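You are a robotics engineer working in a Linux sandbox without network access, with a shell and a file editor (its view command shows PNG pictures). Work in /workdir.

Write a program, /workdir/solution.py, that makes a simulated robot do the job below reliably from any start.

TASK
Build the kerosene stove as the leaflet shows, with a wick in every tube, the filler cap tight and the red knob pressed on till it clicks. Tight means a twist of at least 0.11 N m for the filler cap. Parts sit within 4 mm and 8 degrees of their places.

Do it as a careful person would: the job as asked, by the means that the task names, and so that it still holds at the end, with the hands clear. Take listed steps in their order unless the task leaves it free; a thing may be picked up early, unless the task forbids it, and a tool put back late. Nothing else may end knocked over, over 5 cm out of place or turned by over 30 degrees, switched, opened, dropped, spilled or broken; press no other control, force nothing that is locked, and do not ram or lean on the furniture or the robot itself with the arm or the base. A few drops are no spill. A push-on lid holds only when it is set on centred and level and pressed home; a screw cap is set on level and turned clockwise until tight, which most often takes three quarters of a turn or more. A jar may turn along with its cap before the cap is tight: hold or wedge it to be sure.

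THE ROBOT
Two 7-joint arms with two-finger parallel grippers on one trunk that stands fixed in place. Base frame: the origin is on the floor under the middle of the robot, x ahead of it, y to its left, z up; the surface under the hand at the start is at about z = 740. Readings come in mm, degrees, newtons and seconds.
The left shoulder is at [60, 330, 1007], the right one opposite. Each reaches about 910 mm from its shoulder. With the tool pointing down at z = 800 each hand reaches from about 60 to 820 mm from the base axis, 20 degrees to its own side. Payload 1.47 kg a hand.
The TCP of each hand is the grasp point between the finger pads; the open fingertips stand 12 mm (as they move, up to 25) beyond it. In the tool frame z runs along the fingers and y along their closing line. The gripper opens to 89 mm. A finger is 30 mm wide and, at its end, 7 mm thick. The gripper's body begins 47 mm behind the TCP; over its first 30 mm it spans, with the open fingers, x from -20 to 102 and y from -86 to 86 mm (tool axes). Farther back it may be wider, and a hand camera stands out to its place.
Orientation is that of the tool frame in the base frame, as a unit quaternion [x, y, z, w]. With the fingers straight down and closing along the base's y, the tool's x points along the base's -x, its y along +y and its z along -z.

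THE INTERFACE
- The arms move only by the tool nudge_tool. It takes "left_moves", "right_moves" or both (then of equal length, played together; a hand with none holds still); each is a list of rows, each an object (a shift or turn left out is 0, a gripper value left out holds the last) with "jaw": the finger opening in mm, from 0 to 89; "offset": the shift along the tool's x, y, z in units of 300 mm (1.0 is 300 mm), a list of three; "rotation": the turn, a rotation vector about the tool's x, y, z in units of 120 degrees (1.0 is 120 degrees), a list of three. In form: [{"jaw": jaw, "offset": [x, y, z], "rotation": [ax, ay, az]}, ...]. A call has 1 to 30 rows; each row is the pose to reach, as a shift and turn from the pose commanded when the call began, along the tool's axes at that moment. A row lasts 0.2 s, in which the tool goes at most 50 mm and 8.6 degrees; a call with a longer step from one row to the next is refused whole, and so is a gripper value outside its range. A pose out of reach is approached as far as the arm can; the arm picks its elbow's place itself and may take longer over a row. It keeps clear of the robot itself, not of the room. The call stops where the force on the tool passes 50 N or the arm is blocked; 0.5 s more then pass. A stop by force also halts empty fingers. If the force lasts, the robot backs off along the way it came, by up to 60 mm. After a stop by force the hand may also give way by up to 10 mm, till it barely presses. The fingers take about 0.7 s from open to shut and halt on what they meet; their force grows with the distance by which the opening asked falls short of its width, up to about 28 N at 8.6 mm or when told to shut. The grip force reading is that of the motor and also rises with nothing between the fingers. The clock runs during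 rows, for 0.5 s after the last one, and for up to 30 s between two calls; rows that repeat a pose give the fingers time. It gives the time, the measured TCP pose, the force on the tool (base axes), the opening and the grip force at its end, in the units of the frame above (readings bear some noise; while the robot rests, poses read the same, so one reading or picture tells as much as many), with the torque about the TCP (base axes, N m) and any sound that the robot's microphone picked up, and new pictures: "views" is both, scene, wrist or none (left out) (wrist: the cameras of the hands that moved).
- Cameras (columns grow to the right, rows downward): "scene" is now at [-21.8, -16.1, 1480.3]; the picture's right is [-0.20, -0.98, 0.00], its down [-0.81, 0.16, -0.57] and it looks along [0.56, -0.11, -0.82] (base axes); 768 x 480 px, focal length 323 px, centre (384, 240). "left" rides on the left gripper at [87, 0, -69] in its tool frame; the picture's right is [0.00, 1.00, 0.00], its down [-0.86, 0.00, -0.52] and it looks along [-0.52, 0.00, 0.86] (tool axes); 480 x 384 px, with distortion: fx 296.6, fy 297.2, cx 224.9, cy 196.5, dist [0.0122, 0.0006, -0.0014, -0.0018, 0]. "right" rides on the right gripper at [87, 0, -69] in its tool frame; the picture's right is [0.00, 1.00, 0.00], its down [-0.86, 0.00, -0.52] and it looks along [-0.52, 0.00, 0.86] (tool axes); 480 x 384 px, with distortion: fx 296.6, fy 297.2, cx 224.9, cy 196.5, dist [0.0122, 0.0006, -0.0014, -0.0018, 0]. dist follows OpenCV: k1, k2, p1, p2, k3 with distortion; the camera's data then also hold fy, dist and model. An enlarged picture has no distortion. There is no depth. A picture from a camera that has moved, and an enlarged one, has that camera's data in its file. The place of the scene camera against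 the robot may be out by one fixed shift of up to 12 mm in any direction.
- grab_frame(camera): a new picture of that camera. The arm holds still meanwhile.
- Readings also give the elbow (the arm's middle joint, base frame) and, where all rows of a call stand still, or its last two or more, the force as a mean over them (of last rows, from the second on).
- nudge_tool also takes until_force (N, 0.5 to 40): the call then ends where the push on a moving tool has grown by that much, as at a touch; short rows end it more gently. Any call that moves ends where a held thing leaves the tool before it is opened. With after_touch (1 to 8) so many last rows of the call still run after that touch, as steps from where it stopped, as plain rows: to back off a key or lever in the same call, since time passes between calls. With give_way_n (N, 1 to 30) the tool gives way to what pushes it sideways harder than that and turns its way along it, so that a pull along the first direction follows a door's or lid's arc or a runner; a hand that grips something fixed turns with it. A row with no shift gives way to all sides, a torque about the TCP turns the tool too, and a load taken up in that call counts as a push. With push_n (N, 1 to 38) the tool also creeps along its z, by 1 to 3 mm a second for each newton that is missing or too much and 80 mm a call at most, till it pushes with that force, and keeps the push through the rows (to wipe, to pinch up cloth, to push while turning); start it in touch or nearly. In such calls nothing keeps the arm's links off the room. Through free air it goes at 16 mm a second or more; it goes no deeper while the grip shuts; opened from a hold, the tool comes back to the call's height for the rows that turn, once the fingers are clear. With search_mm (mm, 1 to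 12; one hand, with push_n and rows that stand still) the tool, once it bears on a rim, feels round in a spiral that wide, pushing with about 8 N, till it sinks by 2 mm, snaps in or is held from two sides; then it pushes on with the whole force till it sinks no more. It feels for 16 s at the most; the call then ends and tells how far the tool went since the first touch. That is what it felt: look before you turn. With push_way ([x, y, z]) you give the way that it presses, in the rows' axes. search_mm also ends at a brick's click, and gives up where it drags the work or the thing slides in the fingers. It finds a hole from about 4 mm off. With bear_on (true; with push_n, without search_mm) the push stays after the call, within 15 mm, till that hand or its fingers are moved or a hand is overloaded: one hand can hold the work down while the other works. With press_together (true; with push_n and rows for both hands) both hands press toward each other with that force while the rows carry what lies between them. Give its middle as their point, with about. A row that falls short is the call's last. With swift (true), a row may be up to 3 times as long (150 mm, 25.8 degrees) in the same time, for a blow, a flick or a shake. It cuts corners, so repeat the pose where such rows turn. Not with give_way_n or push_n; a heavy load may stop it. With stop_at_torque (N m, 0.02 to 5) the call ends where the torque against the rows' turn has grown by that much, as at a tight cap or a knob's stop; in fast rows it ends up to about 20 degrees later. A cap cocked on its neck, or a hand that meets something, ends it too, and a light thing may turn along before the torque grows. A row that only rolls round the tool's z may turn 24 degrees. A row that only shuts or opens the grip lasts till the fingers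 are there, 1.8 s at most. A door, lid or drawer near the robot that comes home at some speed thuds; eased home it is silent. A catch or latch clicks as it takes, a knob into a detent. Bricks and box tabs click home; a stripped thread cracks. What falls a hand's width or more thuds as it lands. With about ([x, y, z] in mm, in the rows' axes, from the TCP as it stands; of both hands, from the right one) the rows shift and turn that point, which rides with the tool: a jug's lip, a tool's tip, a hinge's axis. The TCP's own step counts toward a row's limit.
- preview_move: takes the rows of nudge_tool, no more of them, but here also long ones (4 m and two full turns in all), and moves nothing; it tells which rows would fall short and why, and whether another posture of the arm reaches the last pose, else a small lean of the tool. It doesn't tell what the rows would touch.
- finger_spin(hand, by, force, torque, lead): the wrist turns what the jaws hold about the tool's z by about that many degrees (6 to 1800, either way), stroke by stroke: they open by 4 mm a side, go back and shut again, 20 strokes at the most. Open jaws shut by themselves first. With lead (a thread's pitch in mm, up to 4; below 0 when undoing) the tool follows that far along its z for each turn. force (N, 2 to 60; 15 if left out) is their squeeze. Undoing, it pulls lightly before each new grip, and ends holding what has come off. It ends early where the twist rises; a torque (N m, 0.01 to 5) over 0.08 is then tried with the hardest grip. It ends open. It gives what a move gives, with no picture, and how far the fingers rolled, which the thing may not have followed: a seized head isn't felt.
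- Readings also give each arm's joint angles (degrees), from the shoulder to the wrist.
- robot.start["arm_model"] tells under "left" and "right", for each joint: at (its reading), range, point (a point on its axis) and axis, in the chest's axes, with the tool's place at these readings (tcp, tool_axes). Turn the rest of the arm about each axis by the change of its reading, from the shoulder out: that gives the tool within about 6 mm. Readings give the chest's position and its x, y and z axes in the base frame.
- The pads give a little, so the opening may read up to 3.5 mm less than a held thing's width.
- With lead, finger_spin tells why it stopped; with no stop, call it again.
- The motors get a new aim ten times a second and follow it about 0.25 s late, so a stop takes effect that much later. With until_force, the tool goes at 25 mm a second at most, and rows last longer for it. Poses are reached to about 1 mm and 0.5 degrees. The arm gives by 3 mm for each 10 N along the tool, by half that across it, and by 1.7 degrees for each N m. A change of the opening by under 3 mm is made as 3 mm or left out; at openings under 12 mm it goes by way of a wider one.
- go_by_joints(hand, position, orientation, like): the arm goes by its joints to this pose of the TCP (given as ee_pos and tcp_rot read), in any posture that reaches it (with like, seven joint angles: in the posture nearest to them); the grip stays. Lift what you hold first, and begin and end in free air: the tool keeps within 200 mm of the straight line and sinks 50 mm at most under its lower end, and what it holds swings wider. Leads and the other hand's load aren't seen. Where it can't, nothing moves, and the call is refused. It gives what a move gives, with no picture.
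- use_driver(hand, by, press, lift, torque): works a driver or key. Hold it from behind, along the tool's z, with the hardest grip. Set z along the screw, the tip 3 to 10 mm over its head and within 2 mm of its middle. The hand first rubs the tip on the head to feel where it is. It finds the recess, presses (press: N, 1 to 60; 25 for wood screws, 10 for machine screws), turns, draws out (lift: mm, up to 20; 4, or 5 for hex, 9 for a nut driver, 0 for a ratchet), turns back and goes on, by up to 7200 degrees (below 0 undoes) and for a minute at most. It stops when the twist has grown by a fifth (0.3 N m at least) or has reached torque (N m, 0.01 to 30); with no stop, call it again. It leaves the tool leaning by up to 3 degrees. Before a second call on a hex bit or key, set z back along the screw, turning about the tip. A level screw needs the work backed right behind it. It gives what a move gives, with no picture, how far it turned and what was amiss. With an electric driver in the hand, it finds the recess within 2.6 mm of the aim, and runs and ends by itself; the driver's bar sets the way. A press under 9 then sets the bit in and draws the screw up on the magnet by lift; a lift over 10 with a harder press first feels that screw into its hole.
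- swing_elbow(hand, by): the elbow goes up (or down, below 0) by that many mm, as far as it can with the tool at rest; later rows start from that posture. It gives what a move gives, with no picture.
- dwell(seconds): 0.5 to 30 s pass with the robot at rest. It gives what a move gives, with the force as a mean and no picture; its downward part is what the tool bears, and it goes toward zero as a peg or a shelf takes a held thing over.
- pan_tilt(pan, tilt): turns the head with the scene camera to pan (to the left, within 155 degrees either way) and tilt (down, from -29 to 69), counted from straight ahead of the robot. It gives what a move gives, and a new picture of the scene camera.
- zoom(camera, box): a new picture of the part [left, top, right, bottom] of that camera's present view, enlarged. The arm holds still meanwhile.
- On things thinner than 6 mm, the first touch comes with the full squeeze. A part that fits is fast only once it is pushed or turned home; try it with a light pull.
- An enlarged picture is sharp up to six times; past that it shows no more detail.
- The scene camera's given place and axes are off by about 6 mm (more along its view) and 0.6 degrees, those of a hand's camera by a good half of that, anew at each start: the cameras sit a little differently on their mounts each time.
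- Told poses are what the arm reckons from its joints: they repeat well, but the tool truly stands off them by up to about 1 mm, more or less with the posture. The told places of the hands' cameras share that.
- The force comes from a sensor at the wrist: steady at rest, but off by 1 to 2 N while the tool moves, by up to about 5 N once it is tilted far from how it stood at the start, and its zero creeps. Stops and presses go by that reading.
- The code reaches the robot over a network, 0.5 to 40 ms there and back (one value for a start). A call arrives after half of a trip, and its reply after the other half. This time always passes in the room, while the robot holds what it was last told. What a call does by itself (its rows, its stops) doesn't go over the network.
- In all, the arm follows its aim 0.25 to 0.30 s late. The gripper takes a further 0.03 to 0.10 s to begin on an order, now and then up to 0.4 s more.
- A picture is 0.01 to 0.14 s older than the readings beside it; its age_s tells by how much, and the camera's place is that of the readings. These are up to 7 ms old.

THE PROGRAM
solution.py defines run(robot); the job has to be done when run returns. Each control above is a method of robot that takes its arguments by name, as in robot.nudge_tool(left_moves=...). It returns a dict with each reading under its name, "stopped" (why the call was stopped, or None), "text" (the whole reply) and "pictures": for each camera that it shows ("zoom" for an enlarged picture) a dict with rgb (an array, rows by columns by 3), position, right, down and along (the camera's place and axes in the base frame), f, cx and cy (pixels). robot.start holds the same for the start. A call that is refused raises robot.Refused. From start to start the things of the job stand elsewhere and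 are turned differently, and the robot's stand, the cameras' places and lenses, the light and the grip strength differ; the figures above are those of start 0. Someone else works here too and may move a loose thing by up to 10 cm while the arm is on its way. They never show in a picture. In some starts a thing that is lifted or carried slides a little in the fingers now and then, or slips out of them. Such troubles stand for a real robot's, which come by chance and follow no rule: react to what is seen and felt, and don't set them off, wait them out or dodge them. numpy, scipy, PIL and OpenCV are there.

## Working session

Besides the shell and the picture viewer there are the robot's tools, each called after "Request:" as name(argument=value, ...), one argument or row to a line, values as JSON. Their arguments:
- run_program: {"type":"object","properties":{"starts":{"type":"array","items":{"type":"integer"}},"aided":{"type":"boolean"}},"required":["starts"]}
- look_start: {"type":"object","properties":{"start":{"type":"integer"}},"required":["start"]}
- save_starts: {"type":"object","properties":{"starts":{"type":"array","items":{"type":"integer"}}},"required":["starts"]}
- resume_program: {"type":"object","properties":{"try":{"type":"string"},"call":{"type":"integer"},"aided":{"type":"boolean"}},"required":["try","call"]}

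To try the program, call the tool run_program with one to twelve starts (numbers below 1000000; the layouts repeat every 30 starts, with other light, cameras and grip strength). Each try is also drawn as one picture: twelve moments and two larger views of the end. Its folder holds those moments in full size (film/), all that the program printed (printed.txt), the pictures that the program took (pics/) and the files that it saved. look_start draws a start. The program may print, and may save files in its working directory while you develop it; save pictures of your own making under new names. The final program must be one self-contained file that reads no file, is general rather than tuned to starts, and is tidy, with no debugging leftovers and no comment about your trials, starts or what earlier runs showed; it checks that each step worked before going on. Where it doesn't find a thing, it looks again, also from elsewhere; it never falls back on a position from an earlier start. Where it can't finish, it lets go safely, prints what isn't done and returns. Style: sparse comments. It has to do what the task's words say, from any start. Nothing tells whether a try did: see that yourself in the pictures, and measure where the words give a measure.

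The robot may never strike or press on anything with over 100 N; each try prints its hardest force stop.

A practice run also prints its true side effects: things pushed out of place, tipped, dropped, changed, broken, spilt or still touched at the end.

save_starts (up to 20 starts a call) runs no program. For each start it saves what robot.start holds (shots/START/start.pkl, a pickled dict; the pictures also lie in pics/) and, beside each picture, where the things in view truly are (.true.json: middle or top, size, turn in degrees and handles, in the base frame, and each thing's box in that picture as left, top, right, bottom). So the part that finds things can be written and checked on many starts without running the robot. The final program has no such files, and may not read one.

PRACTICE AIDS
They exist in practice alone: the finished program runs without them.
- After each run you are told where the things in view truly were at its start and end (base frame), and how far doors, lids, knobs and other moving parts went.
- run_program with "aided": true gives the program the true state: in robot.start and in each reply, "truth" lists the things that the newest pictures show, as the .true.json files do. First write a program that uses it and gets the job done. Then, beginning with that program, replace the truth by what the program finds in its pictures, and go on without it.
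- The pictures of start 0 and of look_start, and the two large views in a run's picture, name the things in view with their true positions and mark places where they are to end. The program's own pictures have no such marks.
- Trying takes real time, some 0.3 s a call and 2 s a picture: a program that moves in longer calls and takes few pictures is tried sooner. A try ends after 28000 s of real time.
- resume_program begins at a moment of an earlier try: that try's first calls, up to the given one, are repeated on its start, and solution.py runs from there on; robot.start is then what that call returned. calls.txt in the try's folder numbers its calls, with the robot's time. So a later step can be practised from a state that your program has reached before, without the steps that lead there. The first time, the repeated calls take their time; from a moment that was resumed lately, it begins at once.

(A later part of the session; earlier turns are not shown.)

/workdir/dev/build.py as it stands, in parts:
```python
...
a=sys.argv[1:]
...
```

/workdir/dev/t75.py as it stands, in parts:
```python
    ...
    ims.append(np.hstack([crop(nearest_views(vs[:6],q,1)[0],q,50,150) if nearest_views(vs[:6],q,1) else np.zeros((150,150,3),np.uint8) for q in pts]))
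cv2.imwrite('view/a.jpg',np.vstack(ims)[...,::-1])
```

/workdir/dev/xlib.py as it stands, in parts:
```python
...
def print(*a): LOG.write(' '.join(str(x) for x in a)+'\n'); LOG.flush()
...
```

View /workdir/runs/059_start315/film/11_1977s.png

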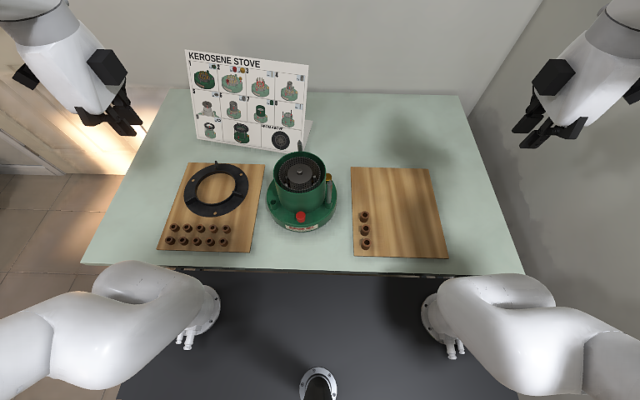

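```bash
cd /workdir && python3 - <<'E'
import cv2,numpy as np,glob,json
fs=[f for f in sorted(glob.glob('runs/059_start315/pics/*_zoom.png'),key=lambda s:int(s.split('/')[-1].split('_')[0])) if 570<=int(f.split('/')[-1].split('_')[0])<=615]
ims=[]
for f in fs:
    im=cv2.imread(f); s=400/max(im.shape[:2]); im=cv2.resize(im,None,fx=s,fy=s,interpolation=cv2.INTER_AREA)
    c=np.zeros((320,400,3),np.uint8); c[:min(320,im.shape[0]),:im.shape[1]]=((im[:320]/255)**0.75*255).astype(np.uint8)
    cv2.putText(c,f.split('/')[-1][:3],(4,18),0,0.6,(0,255,255),2); ims.append(c)
ims+=[np.zeros_like(ims[0])]*(-len(ims)%5)
cv2.imwrite('view/a.jpg',np.vstack([np.hstack(ims[i:i+5]) for i in range(0,len(ims),5)]),[cv2.IMWRITE_JPEG_QUALITY,88])
print(len(fs))
E
cat src/50_bench.py
```

```text
11

# ---------------------------------------------------------------- the workplace

MIDDLE = np.array([520.0, 0.0, TABLE])


class Obstacles:
    def __init__(self, things, boards):
        self.points = np.vstack([np.zeros((0, 3))] + [thing.cloud for thing in things])
        self.boards = boards

    def gap(self, arm, pose, width, floor=TABLE):
        """Room around the hand and the forearm, up to 25. The ground is known well and counts as farther."""
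        middle, half = hand_boxes(round(width))
        lowest = (carry(pose, middle)[:, 2] - half @ np.abs(pose[2, :3])).min()
        ground = min(lowest - floor, hand_distance(pose, width, self.boards) if lowest < BOARD + 8 else 8.5)
        if ground < 0:
            return 3 * (ground - 1)
        points = self.points[np.abs(self.points[:, :2] - pose[:2, 3]).max(1) < 550]
        gap = min(3 * (ground - 1), hand_distance(pose, width, points))
        wrist = arm.wrist(pose)
        forearm = arm.shoulder + np.outer([1, 0.87, 0.74], wrist)
        points = points[points[:, 2] > forearm[:, 2].min() - LINK_RADIUS - 25]
        return min(gap, norm(points[:, None] - forearm).min(initial=100) - LINK_RADIUS)

    def rooms(self, kind, pose):
        """How far a part stands, seen from above, from the things and from the boards that rise beside it."""
        axis, floor = carry(pose, np.outer(np.linspace(0, kind.height, 7), UP)), kind.shape.lowest(pose)
        return [norm(points[points[:, 2] > floor + 4, None, :2] - axis[:, :2]).min(0, initial=200) - kind.radius
                for points in (self.points, self.boards)]

    def carrying_gap(self, arm, pose, width):
        gap = self.gap(arm, pose, width)
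        if arm.load:
            kind, held = arm.load.kind, pose @ arm.hold
            local = carry(inverse(held), self.points)
            near = (norm(local[:, :2]) < kind.radius + 25) & (local[:, 2] > -25) & (local[:, 2] < kind.height + 25)
            gap = min(gap, kind.shape.distance(local[near]).min(initial=25), kind.shape.lowest(held) - BOARD)
        return gap

    def route(self, arm, goal, width):
        """Up, across and down, as low as leaves room; None if there is no such way."""
        start = arm.aim
        ends = [(pose[:3, 3], self.carrying_gap(arm, pose, width)) for pose in (start, goal)]
        ends = [(end, min(gap - 1, 0.7 * gap)) for end, gap in ends]

        def clear(a, b):
            steps = int(norm(a[:3, 3] - b[:3, 3]) / 20 + norm(turn_of(inverse(a) @ b)) / 10) + 2
            return all(self.carrying_gap(arm, pose, width)
                       > min([18] + [gap + 0.1 * norm(pose[:2, 3] - end[:2]) for end, gap in ends])
                       for pose in arm.between(a, b, np.linspace(0, 1, steps)))

        def exits(pose, height, sideways):
            """The free ways from a pose up to that height."""
            def raised(low, back=0):
                return arm.within_reach(shift(*polar(-back, arm.bearing(low[:3, 3])), height - low[2, 3]) @ low)

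            ways = [[pose, raised(pose)]] + [[pose, raised(pose), raised(pose, 80)]] * sideways
            asides = [shift(*polar(110, angle)) @ pose for angle in range(0, 360, 45) if sideways]
            ways += [[pose, aside, raised(aside)] for aside in asides if arm.slack(aside) > 5]
            return [way for way in ways if all(clear(a, b) for a, b in zip(way, way[1:]))]

        for sideways, height in itertools.product((False, True), np.arange(max(start[2, 3], goal[2, 3]), 1250, 20)):
            for up, down in itertools.product(exits(start, height, sideways), exits(goal, height, sideways)):
                if clear(up[-1], down[-1]):
                    log(f'  way {arm.name} at {height:.0f} {len(up)} {len(down)} to', goal[:3, 3])  #DEV
                    way = up + down[::-1]
                    return [b for a, b in zip(way, way[1:]) if not np.allclose(a, b, atol=0.001)] or [goal]
        return None


class Bench:
    """The table as the cameras have shown it, and the ways over it."""

    def __init__(self, robot):
        self.robot = robot
        self.arms = [Arm(robot, 'left'), Arm(robot, 'right')]
        self.cameras = {name: Camera(name, robot.start['pictures'][name], arm)
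                        for name, arm in zip(('left', 'right', 'scene'), self.arms + [None])}
        self.tank = None
        self.fixtures, self.loose, self.fitted, self.first_views = [], [], [], []
        self.boards, self.ground, self.bounds = np.zeros((0, 3)), np.zeros((0, 4)), np.zeros((1, 3))
        self.detours = itertools.cycle([(0, 300, 0), (130, 250, 40), (-60, 400, -35)])

    def parts(self):
        for part in self.fitted:
            part.pose = self.tank.pose @ part.seat
        return [self.tank] * (self.tank is not None) + self.fitted + self.loose

    def things(self, *without):
        """All that stands on the table."""
        return [thing for thing in self.parts() + self.fixtures if thing not in without]

    def obstacles(self, *without):
        return Obstacles(self.things(*without), self.boards)

    def around(self, point, *without):
        """What may hide something at that point."""
        for arm in self.arms:
            if arm.load:
                arm.load.pose = arm.pose @ arm.hold
        things = self.things() + [arm.load for arm in self.arms if arm.load]
        return [thing for thing in things if thing not in without and norm(thing.pose[:2, 3] - point[:2]) < 260]

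    def missing(self, kind):
        known = self.loose + self.fitted + [arm.load for arm in self.arms if arm.load]
        return kind.count - sum(part.kind is kind for part in known)

    def outside(self, points):
        """How far points lie beyond the stretch of table on which the work was laid out."""
        return (points[..., :2] @ self.bounds[:, :2].T + self.bounds[:, 2]).max(-1)

    def on_bare_table(self, point):
        bare = self.ground[(self.ground[:, 2] == TABLE) & (self.ground[:, 3] > 15)]
        return norm(bare[:, :2] - point[:2]).min(initial=100) < 10

    def clearings(self, part):
        """Some free and flat spots amid the work, to set a part down on; the handiest first."""
        size = part.kind.span if lean(part.pose) > 45 else part.kind.radius
        spots = self.ground[(self.ground[:, 3] > min(size + 15, 60)) & (self.outside(self.ground) < 20)]
        room = cKDTree(self.obstacles(part).points[:, :2]).query(spots[:, :2])[0]
        worth = np.minimum(room, 120) + np.minimum(spots[:, 3], 60) - 0.25 * norm(spots[:, :2] - (430, 0))
        chosen = []
        for i in np.argsort(-worth):
            if room[i] > size + 20 and all(norm(spots[i, :3] - spot) > 100 for spot in chosen):
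                chosen.append(spots[i, :3])
        return chosen[:4]

    # -- ways

    def way(self, arm, goal, jaw=None):
        """A free way that the arm can follow, or None."""
        way = self.obstacles().route(arm, goal, max(arm.width, jaw or 0))
        return way if way and arm.can_follow(*way) else None

    def travel(self, arm, goal, jaw=None):
        self.make_room(arm, goal)
        way = self.way(arm, goal, jaw)
        if not way and arm.twisted:
            self.unwind(arm)
            way = self.way(arm, goal, jaw)
        if not way:
            raise Trouble(f'there is no free way for the {arm.name} hand')
        arm.move(*way, jaw=jaw, speed=25 if arm.load else 45)
        arm.raise_elbow()

    def unwind(self, arm):
        """Takes an arm home by its joints, from as high as it can rise."""
        for height in range(1170, 960, -50):
            way = self.way(arm, arm.within_reach(shift(z=max(0, height - arm.aim[2, 3])) @ arm.aim))
            if way:
                arm.move(*way, speed=25)
                return arm.untwist()
        raise Trouble(f'the {arm.name} arm is stuck')

    def other(self, arm):
        return self.arms[arm.side > 0]

    def park(self, arm):
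        other = self.other(arm)
        if not arm.at(arm.home):
            if other.crosses(other.aim) and not arm.crosses(arm.aim):
                self.park(other)
            try:
                self.travel(arm, arm.home)
            except Trouble:
                return self.unwind(arm)
        if np.abs(arm.read('joint angles') - arm.HOME_JOINTS).max() > 30:
            with contextlib.suppress(self.robot.Refused):
                arm.untwist()

    def make_room(self, arm, *goals):
        other = self.other(arm)
        if any(map(arm.crosses, goals)) and not other.at(other.wide):
            self.park(other)
            self.travel(other, other.wide)

    def ready(self, arm, *goals):
        """Gives this arm a good posture, and room to go to those poses."""
        other = self.other(arm)
        if not other.at(other.wide):
            self.park(other)
        if arm.twisted:
            self.park(arm)
        self.make_room(arm, *goals)

    def hover_to_see(self, arm, point, distance, winding):
        """Brings the hand's camera over a point, with the wrist rolled about so far; tells whether it could."""
        options = []
        for wind, tilt, aside, more in itertools.product(range(25, 340, 10), range(-10, 50, 10), (10, 18, 26, 34),
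                                                         (0, 60)):
            axes = tool_down(arm.bearing(point) + wind * arm.side, tilt)
            eye = point - (distance + more) * (axes @ turn(y=-aside))[:3, 2]
            pose = shift(*eye - carry(axes, self.cameras[arm.name].mount[:3, 3])) @ axes
            if pose[2, 3] > 1040 and arm.slack(pose) > 10:
                options.append((abs(wind - winding) + 0.7 * abs(tilt) + 0.5 * abs(aside - 26) + 0.2 * more, pose))
        obstacles = self.obstacles()
        for _, pose in sorted(options, key=lambda option: option[0]):
            if obstacles.carrying_gap(arm, pose, arm.width) > 20:
                self.ready(arm)
                with contextlib.suppress(Trouble):
                    self.travel(arm, pose)
                    return True
                break
        return False

    # -- looking

    def look(self, name, point=None, radius=0):
        """A list with one new view of the point, or of all that the camera sees; empty if it is out of sight."""
        camera = self.cameras[name]
        box = [0, 0, *camera.size.tolist()] if point is None else camera.box(point, radius)
        if box is None:
            return []
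        picture = self.robot.zoom(camera=name, box=box)['pictures']['zoom']
        view = View(picture, camera, [(arm.pose, arm.width) for arm in self.arms],
                    np.vstack([arm.links() for arm in self.arms]))
        note_view(view, picture)  #DEV
        return [view]

    def look_over_table(self):
        for arm in self.arms:
            self.park(arm)
        views = [view for x in (380, 660) for y in (-340, 0, 340) for view in self.look('scene', [x, y, 780], 190)]
        for view, before in zip(views, self.first_views):
            view.before = before
        return views

    def look_round(self, point, radius):
        """Close views of a point from all sides."""
        arm, views = self.arms[int(point[1] < 0)], []
        for winding in (70, 180, 290):
            if self.hover_to_see(arm, point, 410, winding):
                views += self.look(arm.name, point, radius)
        self.park(arm)
        return views + self.look('scene', point, radius)

    def fly_over(self, middle):
        """The hands' views of the table and closer ones of its middle, each time from other places."""
        ahead, aside, roll = next(self.detours)
        middle, views, close = middle + 70 * UP, [], []
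        for arm in self.arms:
            views += self.look(arm.name)
            board = middle + [ahead, aside * arm.side, -50]
            for point, distance, winding in ((board, 450, 230), (middle, 370, 290), (middle, 370, 180),
                                             (middle, 370, 70), (board, 450, 80)):
                if self.hover_to_see(arm, point, distance, winding + roll):
                    views += self.look(arm.name)
                    close += self.look(arm.name, point, 125) if point is middle else []
            self.park(arm)
        return views, close

    def stove(self):
        """The tank with those fitted parts that show clear edges, and those parts."""
        shape = TANK
        parts = [part for part in self.fitted if part.kind.name in ('red knob', 'filler cap', 'heat shield')]
        for part in parts:
            shape += part.shape.moved(*part.seat[:3, 3])
        if any(part.kind.name == 'outer sleeve' for part in self.fitted):
            shape += tube(57, 71, 160)
        return shape, parts

    def find_tank(self, views):
        shape, parts = self.stove()
        if self.tank:
            pose, others = self.tank.pose, [part for part in self.fitted if part not in parts]
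            for least, cover in (0.45, []), (0.35, [Thing(COVER, pose)]):
                fit = Fit(shape, pose, pose, [3, 3, 0, 0, 0, 1.5], nearest_views(views, self.tank.middle, 2),
                          others + cover).search().refine()
                log('  find tank', fit.quality(), fit.seen)  #DEV
                if fit.quality() > least:
                    self.tank.pose = fit.pose
                    return
        guesses = standing_guesses(replace(STOVE, shape=shape), Area(views, (200, -550), (950, 550), 3), [])
        found = detect(1, guesses, views, [])
        if not found:
            raise Trouble('the tank is not to be seen')
        self.tank = Part(STOVE, shift(*found[0].pose[:2, 3], TABLE) @ turn(z=heading(found[0].pose)))

    def calibrate(self, close, scene):
        """Takes the cameras' mounting errors from the tank, which all of them see."""
        pose = self.tank.pose
        singles = [Fit(TANK, pose, pose, [9, 9, 0, 0, 0, 1], [view]).search(8) for view in close]
        singles = [single for single in singles if single.quality() > 0.4]
        if len({single.views[0].camera for single in singles}) < 2 or len(singles) < 4:
            raise Trouble('the hands do not see the tank')
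        pose = pose @ motion(np.mean([single.change for single in singles], 0))
        fit = Fit(TANK, pose, pose @ shift(z=80), [6, 6, 0, 0, 0, 1], [single.views[0] for single in singles])
        for view, single in zip(fit.views, singles):
            found, meant = (carry(p, 80 * UP) for p in (single.pose, pose))
            fit.slips[view] = (view.project(found) - view.project(meant)) / view.scale(meant)
        fit.refine((4, 4, 3, 2, 1.5), True)
        axes, camera = fit.pose @ shift(z=80), self.cameras['scene']
        seen = Fit(TANK, fit.pose, axes, [15, 15, 0, 0, 0, 1], scene).search(8)
        camera.error = inverse(camera.mount) @ fit.pose @ inverse(seen.pose) @ camera.mount @ camera.error
        seen = Fit(TANK, fit.pose, axes, [0] * 6, scene).refine((4, 3, 2, 1.5, 1.5), True)
        log('calibrated', fit.pose[:3, 3], heading(fit.pose), fit.quality(), seen.quality(), [c.error[:3, 3] for c in self.cameras.values()])  #DEV
        if min(fit.quality(), seen.quality()) < 0.45:
            raise Trouble('the cameras do not agree on the tank')
        self.tank.pose = fit.pose

    def get_bearings(self):
        """The first look at the table."""
        self.tank, self.fixtures, self.loose = None, [], []
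        for camera in self.cameras.values():
            camera.error = np.eye(4)
        scene, whole = self.look_over_table(), self.look('scene')
        balance(self.cameras['scene'], whole, MIDDLE)
        try:
            self.find_tank(scene)
        except Trouble:
            views = self.fly_over(MIDDLE)[0]
            for arm in self.arms:
                balance(self.cameras[arm.name], views, MIDDLE)
            self.find_tank(scene + views)
        self.fixtures = find_leaflet(whole + scene, self.tank.pose[:3, 3])
        views, close = self.fly_over(self.tank.pose[:3, 3])
        self.calibrate(close, scene)
        for camera in self.cameras.values():
            balance(camera, scene + views, self.tank.pose[:3, 3])
        self.map_ground(scene + views)
        self.find_parts(scene + views, wary=False)
        if any(self.missing(kind) for kind in KINDS.values()):
            self.survey(KINDS.values())
        self.first_views = scene
        self.bounds = ConvexHull(np.vstack([self.tank.cloud] + [part.middle for part in self.loose])[:, :2]).equations

    def survey(self, needed, spot=None):
        """Looks for the parts anew, first near a spot, then all over while a needed one is missing."""
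        for round_ in range(3):
            views = self.look_over_table()
            self.find_tank(views)
            if spot is not None and not round_:
                views += self.look_round(spot, 150)
            else:
                wide, close = self.fly_over(self.tank.pose[:3, 3])
                self.map_ground(views + wide)
                views += wide + close
            self.find_parts(views, wary=True)
            if not any(self.missing(kind) for kind in needed):
                return

    def table(self, views):
        x, y = self.tank.pose[:2, 3]
        return Area(views, (x - 330, y - 680), (x + 420, y + 680))

    def map_ground(self, views):
        """Notes where the boards lie, and for the bare places how far the next thing or edge is."""
        area, ground = self.table(views), []
        for paint, z in ((BARE, TABLE), (WOOD, BOARD)):
            mask = cv2.morphologyEx(np.uint8(area.paint(paint, z) > 0.45), cv2.MORPH_OPEN, np.ones((3, 3)))
            margin = area.step * cv2.distanceTransform(np.pad(mask, 1), cv2.DIST_L2, 3)[1:-1, 1:-1]
            ground.append(np.dstack([area.xy, 0 * margin + z, margin])[::5, ::5].reshape(-1, 4))
        spots = area.xy[::2, ::2][cv2.dilate(mask, None, iterations=2)[::2, ::2] > 0]
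        self.boards, self.ground = np.c_[spots, np.full(len(spots), BOARD)], np.vstack(ground)

    def still_there(self, part, views):
        others = self.around(part.middle, part)
        views = nearest_views(views, part.middle, 3, others)
        fit = Fit(part.shape, part.pose, part.axes, [2, 2, 1.5, 1, 1, 0], views, others)
        return fit.search(4).refine().quality() > 0.28 or fit.seen < 25

    def guesses(self, kind, table, search):
        if search is standing_guesses:
            return list(itertools.islice(search(kind, table, self.parts()), 60))
        stove = Area(table.views, self.tank.pose[:2, 3] - 130, self.tank.pose[:2, 3] + 130)
        guesses = (search(kind, table, TABLE + 9 * np.arange(4), self.things())
                   + search(kind, stove, TABLE + 9 * np.arange(4, 20), self.things()))
        return sorted(guesses, key=lambda guess: -guess[0])

    def find_parts(self, views, wary):
        """Keeps the loose parts that are still there and adds the missing ones. Those in doubt get a closer look."""
        self.loose = [part for part in self.loose if self.still_there(part, views)]
        note_bench(self, views)  #DEV
        table = self.table(views)
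        for search, kind in itertools.product((standing_guesses, stray_guesses, leaning_guesses), KINDS.values()):
            guesses = self.guesses(kind, table, search) if self.missing(kind) else []
            for _ in range(3):
                others = [thing for thing in self.things() if thing.shape is not kind.holder]
                found = detect(self.missing(kind), guesses, views, others)
                for part in found:
                    guesses = [guess for guess in guesses if not guess[1].clashes([part])]
                    if part.in_holder:
                        self.note_holder(part)
                    if part.in_holder or not (wary or part.stray or kind.tumbles) or self.confirm(part):
                        self.loose.append(part)
                        if not part.in_holder: log('  ', part.kind.name, part.middle, 'lean %.1f' % lean(part.pose), 'axis', part.pose[:3, 2])  #DEV
                if not found or not self.missing(kind):
                    break

    def note_holder(self, part):
        self.fixtures = [thing for thing in self.fixtures if norm(thing.pose[:2, 3] - part.pose[:2, 3]) > 15]
        self.fixtures.append(Thing(part.kind.holder, part.pose))

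    def confirm(self, part):
        views = self.look_round(part.middle, 25 + part.kind.span)
        dump('close', dict(kind=part.kind.name, pose=part.pose, stray=part.stray, views=[(v.number, v.pose, v.play) for v in views], others=[(name_of(o.shape), o.pose) for o in self.things()]))  #DEV
        quality = recognise(part, views, self.things())
        if quality > 0.45:
            part.pose, part.examined = close_fit(part, views, self.around(part.middle, part)).pose, True
        log(f'   examined {part.kind.name} q {quality:.2f}', part.middle)  #DEV
        return quality > 0.45

    def refit(self, part, arm):
        """Measures a loose part from close by; by the hand's camera alone if the arm is in the other's way."""
        radius = 25 + part.kind.span
        close, far = self.look(arm.name, part.middle, radius), self.look('scene', part.middle, radius + 20)
        for views, least in (close + far, 0.35), (close, 0.45):
            fit = close_fit(part, views, self.around(part.middle, part))
            note_fit('refit', fit, part.pose)  #DEV
            if fit.quality() > least:
                part.pose = fit.pose
                return
        raise Trouble(f'the {part.kind.name} is not where it was')

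    def sight(self, arm, point, radius):
        """Follows the tank, and gives new views of the point that agree with it."""
        views, (shape, parts), followed = [], self.stove(), False
        for view in self.look(arm.name, point, radius) + self.look('scene', point, radius + 20):
            others = self.around(point, self.tank, *parts)
            fit = Fit(shape, self.tank.pose, shift(*point), [2, 2, 1.5, 0, 0, 0.6], [view], others)
            sure = fit.search(4).refine().quality() > 0.4 and fit.seen > 60
            note_fit('tank', fit, self.tank.pose)  #DEV
            if sure and view.camera.arm:
                self.tank.pose = shift(z=TABLE - fit.pose[2, 3]) @ fit.pose
            if sure:
                view.told, view.play = self.tank.pose @ inverse(fit.pose) @ view.told, 0.0005
            if sure or view.camera.arm:
                views.append(view)
            followed |= sure
        if not followed:
            raise Trouble('the tank is not where it was')
        return views
```

View /workdir/view/a.jpg

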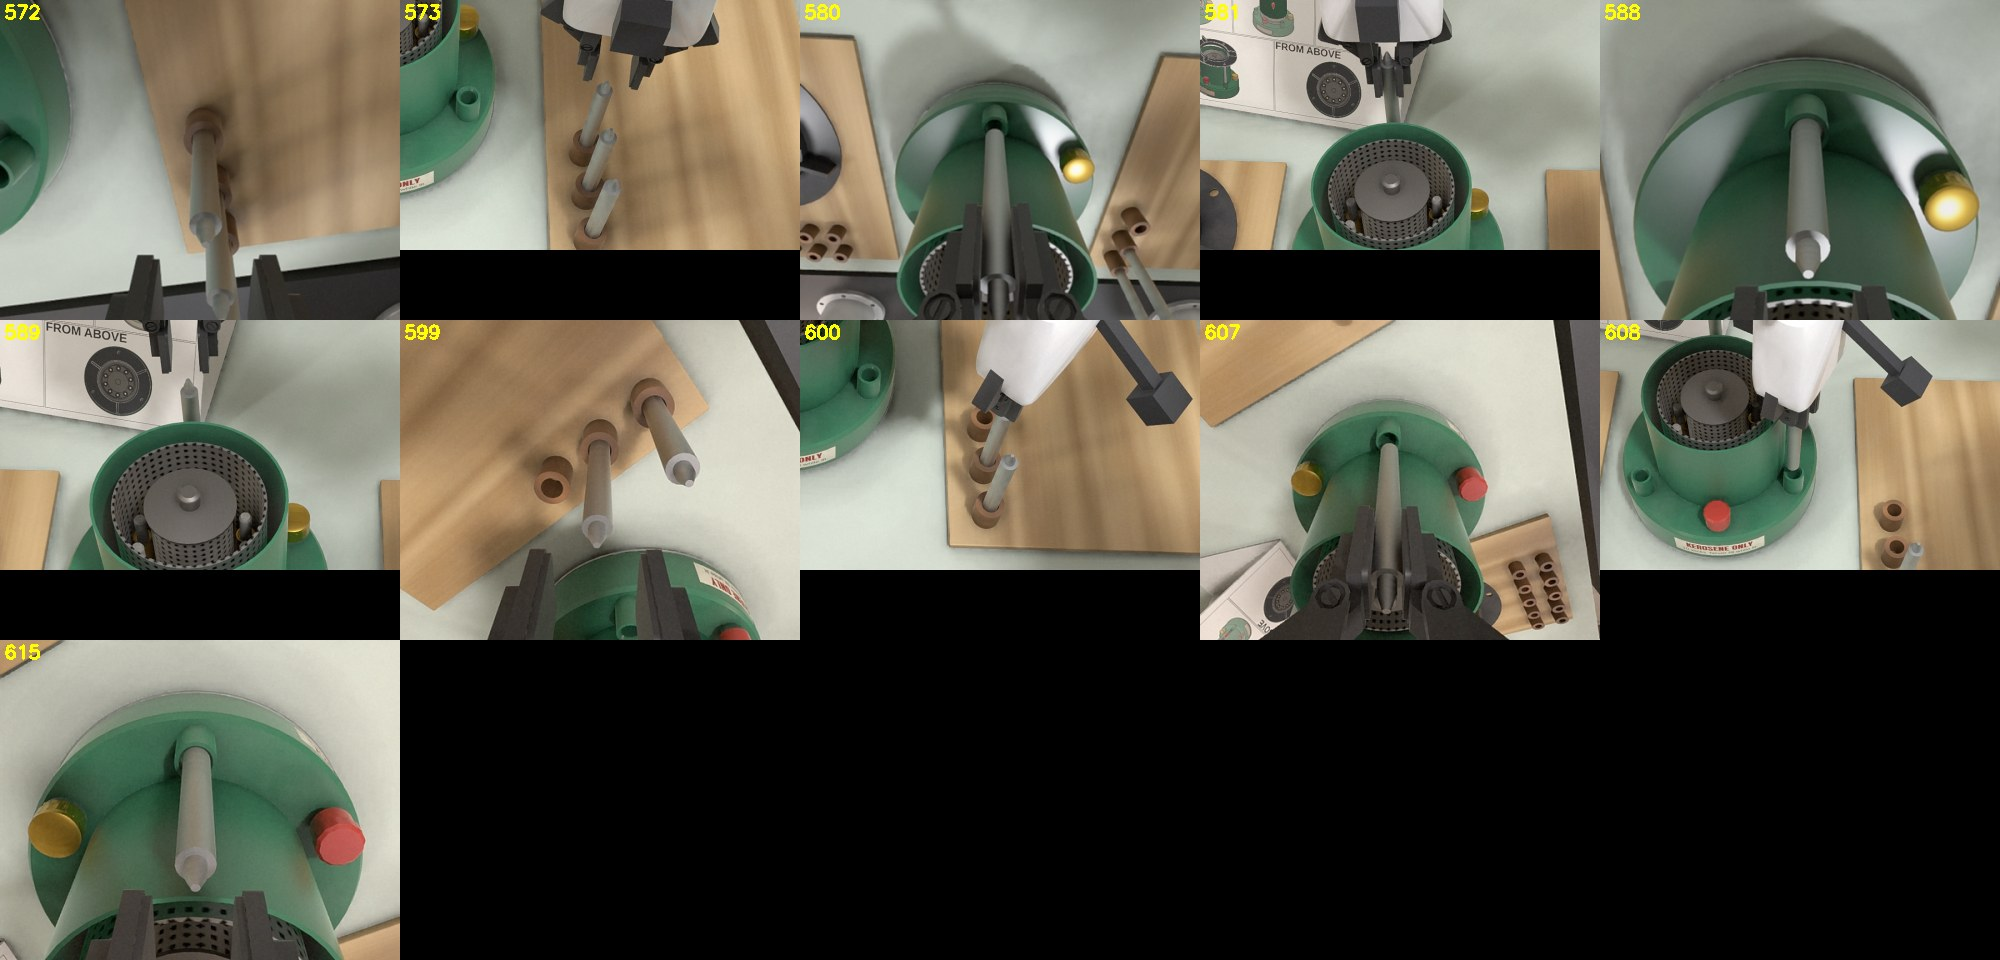

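```bash
cd /workdir && python3 - <<'E'
import cv2,numpy as np,glob,json
fs=[f for f in sorted(glob.glob('runs/059_start315/pics/*_zoom.png'),key=lambda s:int(s.split('/')[-1].split('_')[0])) if 616<=int(f.split('/')[-1].split('_')[0])<=700]
ims=[]
for f in fs[:25]:
    im=cv2.imread(f); s=400/max(im.shape[:2]); im=cv2.resize(im,None,fx=s,fy=s,interpolation=cv2.INTER_AREA)
    c=np.zeros((300,400,3),np.uint8); c[:min(300,im.shape[0]),:im.shape[1]]=((im[:300]/255)**0.75*255).astype(np.uint8)
    cv2.putText(c,f.split('/')[-1][:3],(4,18),0,0.6,(0,255,255),2); ims.append(c)
ims+=[np.zeros_like(ims[0])]*(-len(ims)%5)
cv2.imwrite('view/a.jpg',np.vstack([np.hstack(ims[i:i+5]) for i in range(0,len(ims),5)]),[cv2.IMWRITE_JPEG_QUALITY,88])
print(len(fs))
E
cat src/40_arm.py
```

```text
29

# ---------------------------------------------------------------- arms

class Arm:
    """Its load lay in the tool's frame as taken and now lies at hold; felt is how far it hung below at a touch."""
    WRIST_BACK, WRIST_ASIDE, UPPER, FORE = 247.0, 76.0, 297.7, 351.2
    NEAR, FAR = 160.0, 636.0
    HOME_JOINTS = [-9, -36, 0, 118, 0, 97, 81]

    def __init__(self, robot, name):
        self.robot, self.name = robot, name
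        self.side = 1 if name == 'left' else -1
        self.shoulder = np.array([60.0, 330.0 * self.side, 1007.0])
        self.reply = robot.start
        self.aim = self.pose
        self.home = shift(330, 370 * self.side, 1150) @ tool_down(-90 * self.side)
        self.wide = shift(*self.shoulder) @ turn(z=60 * self.side) @ shift(*-self.shoulder) @ self.home
        self.load = self.grip = self.taken = self.hold = self.felt = None

    def read(self, key):
        return np.array(self.reply[f'{self.name}_{key}'], float)

    @property
    def pose(self):
        pose = shift(*self.read('ee_pos'))
        pose[:3, :3] = Rotation.from_quat(self.read('tcp_rot')).as_matrix()
        return pose

    @property
    def width(self):
        return float(self.read('width'))

    @property
    def empty(self):
        return self.width < 1.5

    def at(self, pose):
        return np.allclose(self.aim, pose, rtol=0.01, atol=0.05)

    def crosses(self, pose):
        """Whether the hand would come near the other one's home."""
        return (self.side * carry(pose, [[0, 0, 0], [0, 0, -self.WRIST_BACK]])[:, 1]).min() < -160

    def bearing(self, point):
        return np.degrees(np.arctan2(point[1] - self.shoulder[1], point[0] - self.shoulder[0]))

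    def winding(self, pose):
        """Roll of the wrist, 0 to 360; the last joint's stops lie at both ends."""
        return (heading(pose) - self.bearing(pose[:3, 3])) % 360

    def wrist(self, pose):
        flange = carry(pose, [0, 0, -self.WRIST_BACK]) - self.shoulder
        aside = flange - pose[:3, 2] * (flange @ pose[:3, 2])
        return flange - self.WRIST_ASIDE * aside / norm(aside)

    def links(self):
        """Points along the upper arm and the forearm."""
        elbow, wrist = self.read('elbow'), self.shoulder + self.wrist(self.pose)
        return np.vstack([np.linspace(self.shoulder, elbow, 6), np.linspace(elbow, wrist, 7)])

    def bend(self, pose):
        """Angle by which the tool points below the forearm's axis; near 0 the wrist may flip over."""
        wrist = self.wrist(pose)
        span = norm(wrist)
        at_wrist = np.arccos(min(1, (span ** 2 + self.FORE ** 2 - self.UPPER ** 2) / (2 * span * self.FORE)))
        pitch = np.arcsin(wrist[2] / span) - at_wrist - np.radians(12.7)
        return np.degrees(np.arcsin(pose[:3, 2] @ np.r_[wrist[:2] / norm(wrist[:2]) * np.sin(pitch), -np.cos(pitch)]))

    def slack(self, pose):
        """How far inside the arm's reach a pose lies."""
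        span = norm(self.wrist(pose))
        if not self.NEAR < span < self.FAR:
            return min(self.FAR - span, span - self.NEAR)
        return min(self.FAR - span, span - self.NEAR, 3 * (160 - abs(self.winding(pose) - 180)), 3 * self.bend(pose))

    def within_reach(self, pose):
        for _ in range(4):
            wrist = self.wrist(pose)
            excess = norm(wrist) - np.clip(norm(wrist), self.NEAR, self.FAR)
            if not excess:
                break
            pose = shift(*polar(-excess, self.bearing(pose[:3, 3]))) @ pose
        return pose

    def between(self, a, b, fractions):
        """Poses on the way from a to b that keep within reach, and the wrist bent and off its stops."""
        lean_a, lean_b = (turn(z=-heading(p)) @ shift(*-p[:3, 3]) @ p for p in (a, b))
        swing = turn_of(inverse(lean_a) @ lean_b)
        wind_a, wind_b = self.winding(a), self.winding(b)
        least_bend, poses = min(25, self.bend(a), self.bend(b)), []
        for s in fractions:
            point = a[:3, 3] + s * (b[:3, 3] - a[:3, 3])
            yaw = self.bearing(point) + wind_a + s * (wind_b - wind_a)
            pose = shift(*point) @ turn(z=yaw) @ lean_a @ turn(*s * swing)
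            if 0.001 < s < 0.999:
                lack = max(0, least_bend - self.bend(pose))
                pose = shift(*point) @ turn(*polar(lack, self.bearing(point) + 90)) @ shift(*-point) @ pose
                pose = self.within_reach(pose)
            poses.append(pose)
        return poses

    def glide(self, a, b, speed=45.0, ramp=2):
        """Rows of an eased move."""
        marks = np.linspace(0, 1, 25)
        probe = self.between(a, b, marks)
        cost = np.cumsum([0] + [row_count(p, q, speed) for p, q in zip(probe, probe[1:])])
        count = int(np.ceil(cost[-1])) + ramp
        middle = np.arange(count) + 0.5
        steps = np.minimum(1, np.minimum(middle, count - middle) / max(ramp, 0.5))
        poses = [a]
        for pose in self.between(a, b, np.interp(np.cumsum(steps) / steps.sum() * cost[-1], cost, marks)):
            last, parts = poses[-1], int(row_count(poses[-1], pose, 45) / 1.08) + 1
            step = inverse(last) @ pose
            poses += [last @ motion(np.r_[step[:3, 3], turn_of(step)] * (i + 1) / parts) for i in range(parts)]
        return poses[1:]

    def rows(self, poses, jaw=None):
        rows, swing = [], np.zeros(3)
        for pose in poses:
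            step = inverse(self.aim) @ pose
            short = turn_of(step)
            swing = min(short, short * (1 - 360 / max(norm(short), 1e-6)), key=lambda way: norm(way - swing))
            rows.append({'offset': (step[:3, 3] / 300).tolist(), 'rotation': (swing / 120).tolist()})
        return rows if jaw is None else [{**row, 'jaw': float(jaw)} for row in rows]

    def play(self, poses, jaw=None, **options):
        """Runs through the poses; gives the reason for a stop, or None."""
        while poses:
            count = 1
            while count < min(30, len(poses)) and norm(turn_of(inverse(self.aim) @ poses[count])) < 170:
                count += 1
            part, poses = poses[:count], poses[count:]
            self.reply = self.robot.nudge_tool(**{f'{self.name}_moves': self.rows(part, jaw)}, **options)
            self.aim = part[-1]
            self.say(f'play{count}')  #DEV
            stop = self.reply['stopped'] or ('out of reach' if 'out of reach' in self.reply['text'] else None)
            if stop or 'push_n' in options:
                self.aim = self.pose
            if self.load and self.empty:
                part, self.load = self.load, None
                part.pose = self.pose @ self.hold
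                raise Trouble(f'the {part.kind.name} slipped out of the fingers')
            if stop:
                return stop
        return None

    def settle(self):
        """Corrects the commanded pose where a stop has left it unknown."""
        goal = self.aim
        for _ in range(3):
            miss = inverse(goal) @ self.pose
            if norm(miss[:3, 3]) < 1.5 and norm(turn_of(miss)) < 0.8:
                return
            log('   settle', miss[:3, 3], turn_of(miss))  #DEV
            self.aim = self.pose
            if self.feel(goal):
                break
        if norm(self.pose[:3, 3] - goal[:3, 3]) > 3:
            self.aim = self.pose
            raise Trouble(f'the {self.name} hand did not reach its place')

    def move(self, *goals, jaw=None, speed=45.0, rest=2):
        poses = []
        for a, b in zip((self.aim,) + goals, goals):
            poses += self.glide(a, b, speed)
        stop = self.play(poses + [goals[-1]] * rest, jaw)
        if stop:
            raise Trouble(stop)
        self.settle()

    def feel(self, goal, speed=4.0, force=4.0):
        """A slow move that ends at a touch; tells whether it did."""
        self.play(self.glide(self.aim, goal, speed, 1) + [goal], until_force=force)
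        return bool(self.reply['stopped'])

    def jaws(self, opening):
        self.play([self.aim] * 3, opening)
        return self.width

    def can_follow(self, *goals):
        marks = np.linspace(0, 1, 30 // len(goals) + 1)[1:]
        poses = [pose for a, b in zip((self.aim,) + goals, goals) for pose in self.between(a, b, marks)]
        text = self.robot.preview_move(**{f'{self.name}_moves': self.rows(poses)})['text']
        log('   preview', text[:300])  #DEV
        return 'every row is in reach' in text

    @property
    def twisted(self):
        joints = self.read('joint angles')
        return abs(joints[2]) > 55 or abs(joints[4]) > 110 or joints[5] < 0

    def untwist(self):
        """Goes home by the joints, into a posture with the elbow up."""
        self.reply = self.robot.go_by_joints(
            hand=self.name, position=self.home[:3, 3].tolist(), like=self.HOME_JOINTS,
            orientation=Rotation.from_matrix(self.home[:3, :3]).as_quat().tolist())
        self.aim = self.pose
        self.say('untwist')  #DEV

    def raise_elbow(self):
        wrist = self.wrist(self.aim)
        span = norm(wrist)
        along = (span ** 2 + self.UPPER ** 2 - self.FORE ** 2) / (2 * span)
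        across = np.sqrt(max(self.UPPER ** 2 - along ** 2, 0))
        top = self.shoulder[2] + (along * wrist[2] + across * norm(wrist[:2])) / span
        sag = top - self.read('elbow')[2]
        if sag > 20:
            with contextlib.suppress(self.robot.Refused):
                self.reply = self.robot.swing_elbow(hand=self.name, by=float(sag))
            self.say(f'elbow {sag:.0f}')  #DEV

    def say(self, tag):  #DEV
        L, h = self.reply, self.name  #DEV
        extra = [l for l in L['text'].split('\n') if not l.startswith(('time', 'left_', 'right_', 'chest', 'head', 'left joints', 'right joints'))]  #DEV
        log('   ', tag, 't', L['time'], h[0], L[h + '_ee_pos'], 'y%.0f l%.0f' % (heading(self.pose), 180 - lean(self.pose)), 'F', L[h + '_ft_force'], 'Tz', L[h + '_ft_torque'][2], 'w', L[h + '_width'], 'q', [int(q) for q in L[h + '_joint angles']], 'b%.0f' % self.bend(self.pose), 'e', (self.pose - self.aim)[:3, 3].round(1), extra or '')  #DEV
```

View /workdir/view/a.jpg

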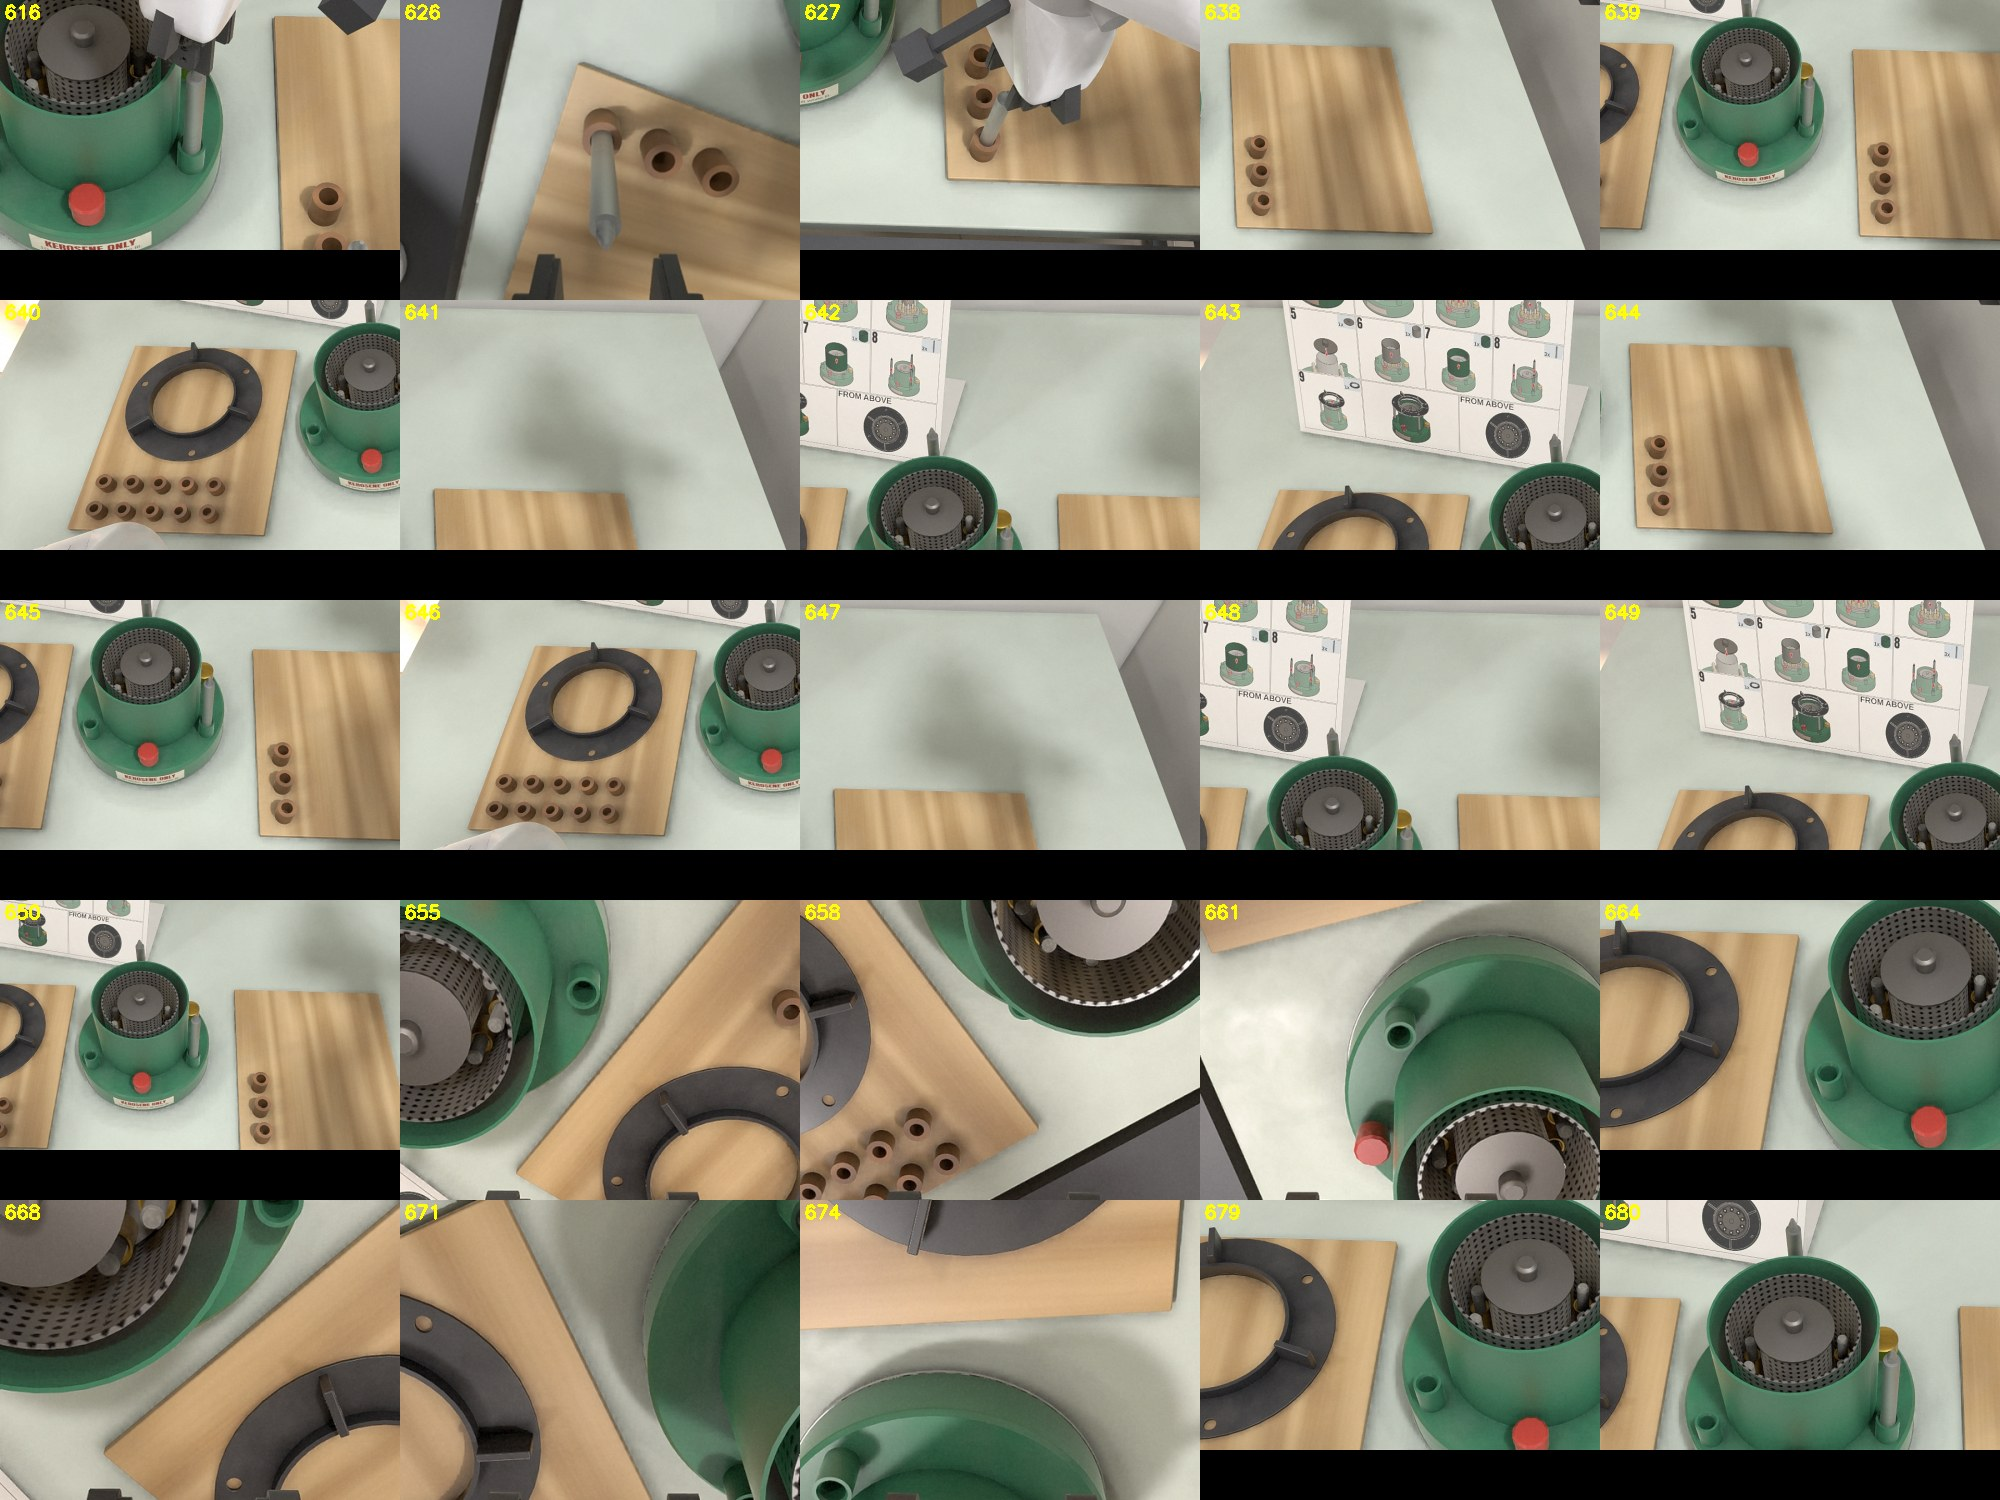

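```bash
cd /workdir && python3 - <<'E'
import cv2,numpy as np,glob,json
fs=[f for f in sorted(glob.glob('runs/059_start315/pics/*_zoom.png'),key=lambda s:int(s.split('/')[-1].split('_')[0])) if 730<=int(f.split('/')[-1].split('_')[0])<=775]
ims=[]
for f in fs[:20]:
    im=cv2.imread(f); s=500/max(im.shape[:2]); im=cv2.resize(im,None,fx=s,fy=s,interpolation=cv2.INTER_AREA)
    c=np.zeros((400,500,3),np.uint8); c[:min(400,im.shape[0]),:im.shape[1]]=((im[:400]/255)**0.7*255).astype(np.uint8)
    cv2.putText(c,f.split('/')[-1][:3],(4,18),0,0.6,(0,255,255),2); ims.append(c)
ims+=[np.zeros_like(ims[0])]*(-len(ims)%4)
cv2.imwrite('view/a.jpg',np.vstack([np.hstack(ims[i:i+4]) for i in range(0,len(ims),4)]),[cv2.IMWRITE_JPEG_QUALITY,88])
print(len(fs))
E
cat runs/059_start315/pics/668_zoom.json; cat dev/p_resume.py; cat src/05_dev.py; cat dev/build.py
```

```text
19
{"position": [320.9, 70.3, 1135.4], "right": [-0.7289, 0.6846, -0.0021], "down": [0.5865, 0.6259, 0.5141], "along": [0.3533, 0.3735, -0.8577], "f": 833.4, "cx": 240.6, "cy": 264.5, "age_s": 0.033}
_run = run
def run(robot):
    start = robot.nudge_tool(left_moves=[{}] * 2, right_moves=[{}] * 2, views='both')
    class R:
        def __getattr__(self, k): return start if k == 'start' else getattr(robot, k)
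    _run(R())
import os  #DEV
VIEWS = [0]  #DEV
def note_view(view, picture):  #DEV
    VIEWS[0] += 1; view.number = VIEWS[0]  #DEV
    dump('view', (view.number, view.camera.name, view.hands, view.links))  #DEV
def dump(tag, data):  #DEV
    if LOG:  #DEV
        with open('dump.pkl', 'ab') as f: pickle.dump((tag, data), f)  #DEV
def note_bench(bench, views, tag='bench'):  #DEV
    dump(tag, dict(views=[v.number for v in views], cameras={n: (c.error, c.white) for n, c in bench.cameras.items()}, tank=bench.tank.pose, boards=bench.boards,  #DEV
                   **{g: [(t.kind.name, t.pose, t.seat) if isinstance(t, Part) else ('leaflet' if t.shape is LEAFLET_BULK else 'holder', t.pose, None) for t in getattr(bench, g)] for g in ('loose', 'fitted', 'fixtures')}))  #DEV
def name_of(shape): return next((n for n, s in globals().items() if s is shape and n.isupper()), None)  #DEV
FITS = [0]  #DEV
def note_fit(tag, fit, before):  #DEV
    FITS[0] += 1; q = fit.quality(); ims = []  #DEV
    d = fit.pose @ inverse(before)  #DEV
    each = [(o.view.camera.name[0], int(o.count), round(float(o.support(np.zeros((1, 6)), 1.5)[0] / (o.count + 5)), 2)) for o in fit.outlines()]  #DEV
    log(f'  fit{FITS[0]} {tag} q {q:.2f}', each, 'at', fit.pose[:3, 3], 'd', fit.pose[:3, 3] - before[:3, 3], 'rot', turn_of(d).round(1), 'lean %.1f' % lean(fit.pose), 'sd', fit.spread[:5])  #DEV
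    if tag != 'tank': dump('fit', dict(n=FITS[0], tag=tag, shape=name_of(fit.shape), start=fit.start, before=before, pose=fit.pose, axes=fit.axes, doubt=fit.doubt, q=q, views=[(v.number, v.pose, v.play) for v in fit.views], others=[(name_of(o.shape), o.pose) for o in fit.others]))  #DEV
    if tag == 'tank' and q > 0.55: return  #DEV
    for o in fit.outlines(5.0):  #DEV
        im = ((o.view.rgb / 255) ** 0.75 * 255).astype(np.uint8)[..., ::-1].copy()  #DEV
        for p in o.pixels: cv2.circle(im, tuple(np.round(p).astype(int).tolist()), 1, (255, 0, 255), -1)  #DEV
        ims.append(cv2.resize(im, None, fx=384 / im.shape[0], fy=384 / im.shape[0], interpolation=cv2.INTER_AREA))  #DEV
    if ims: cv2.imwrite(f'fit{FITS[0]:03d}_{tag}.jpg', np.hstack(ims), [cv2.IMWRITE_JPEG_QUALITY, 80])  #DEV
import sys,glob,re
# usage: build.py [final] | build.py files...
a=sys.argv[1:]
final=a[:1]==['final']
files=sorted(glob.glob('/workdir/src/[0-9]*.py')) if not a or final else a
t=''.join(open(f).read() for f in files)
if final:
    t='\n'.join(l for l in t.split('\n') if not l.rstrip().endswith('#DEV'))
    t=re.sub(r'\n{4,}','\n\n\n',t).rstrip()+'\n'
open('/workdir/solution.py','w').write(t)
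compile(t,'solution.py','exec'); print(len(t.split('\n')),'lines')
```

View /workdir/view/a.jpg

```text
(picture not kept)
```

```bash
cd /workdir && cat > solution.py <<'E'
def run(robot):
    print(robot.start['text'])
    for i in range(3):
        r = robot.grab_frame(camera='scene')
        print([ (t['name'], t['centre']) for t in r.get('truth', []) if 'leg' in t['name']])
    for i in range(5):
        r = robot.nudge_tool(left_moves=[{}], views='scene')
        print(r['time'], [l for l in r['text'].split('\n') if not l.startswith(('time', 'left_', 'right_', 'chest', 'head'))])
        print([ (t['name'], t['centre']) for t in r.get('truth', []) if 'leg' in t['name']])
    for pan, tilt in ((0, 69), (50, 60), (-50, 60)):
        r = robot.pan_tilt(pan=pan, tilt=tilt)
        print([ (t['name'], t['centre']) for t in r.get('truth', []) if 'leg' in t['name']])
E
```

```text
(no output)
```

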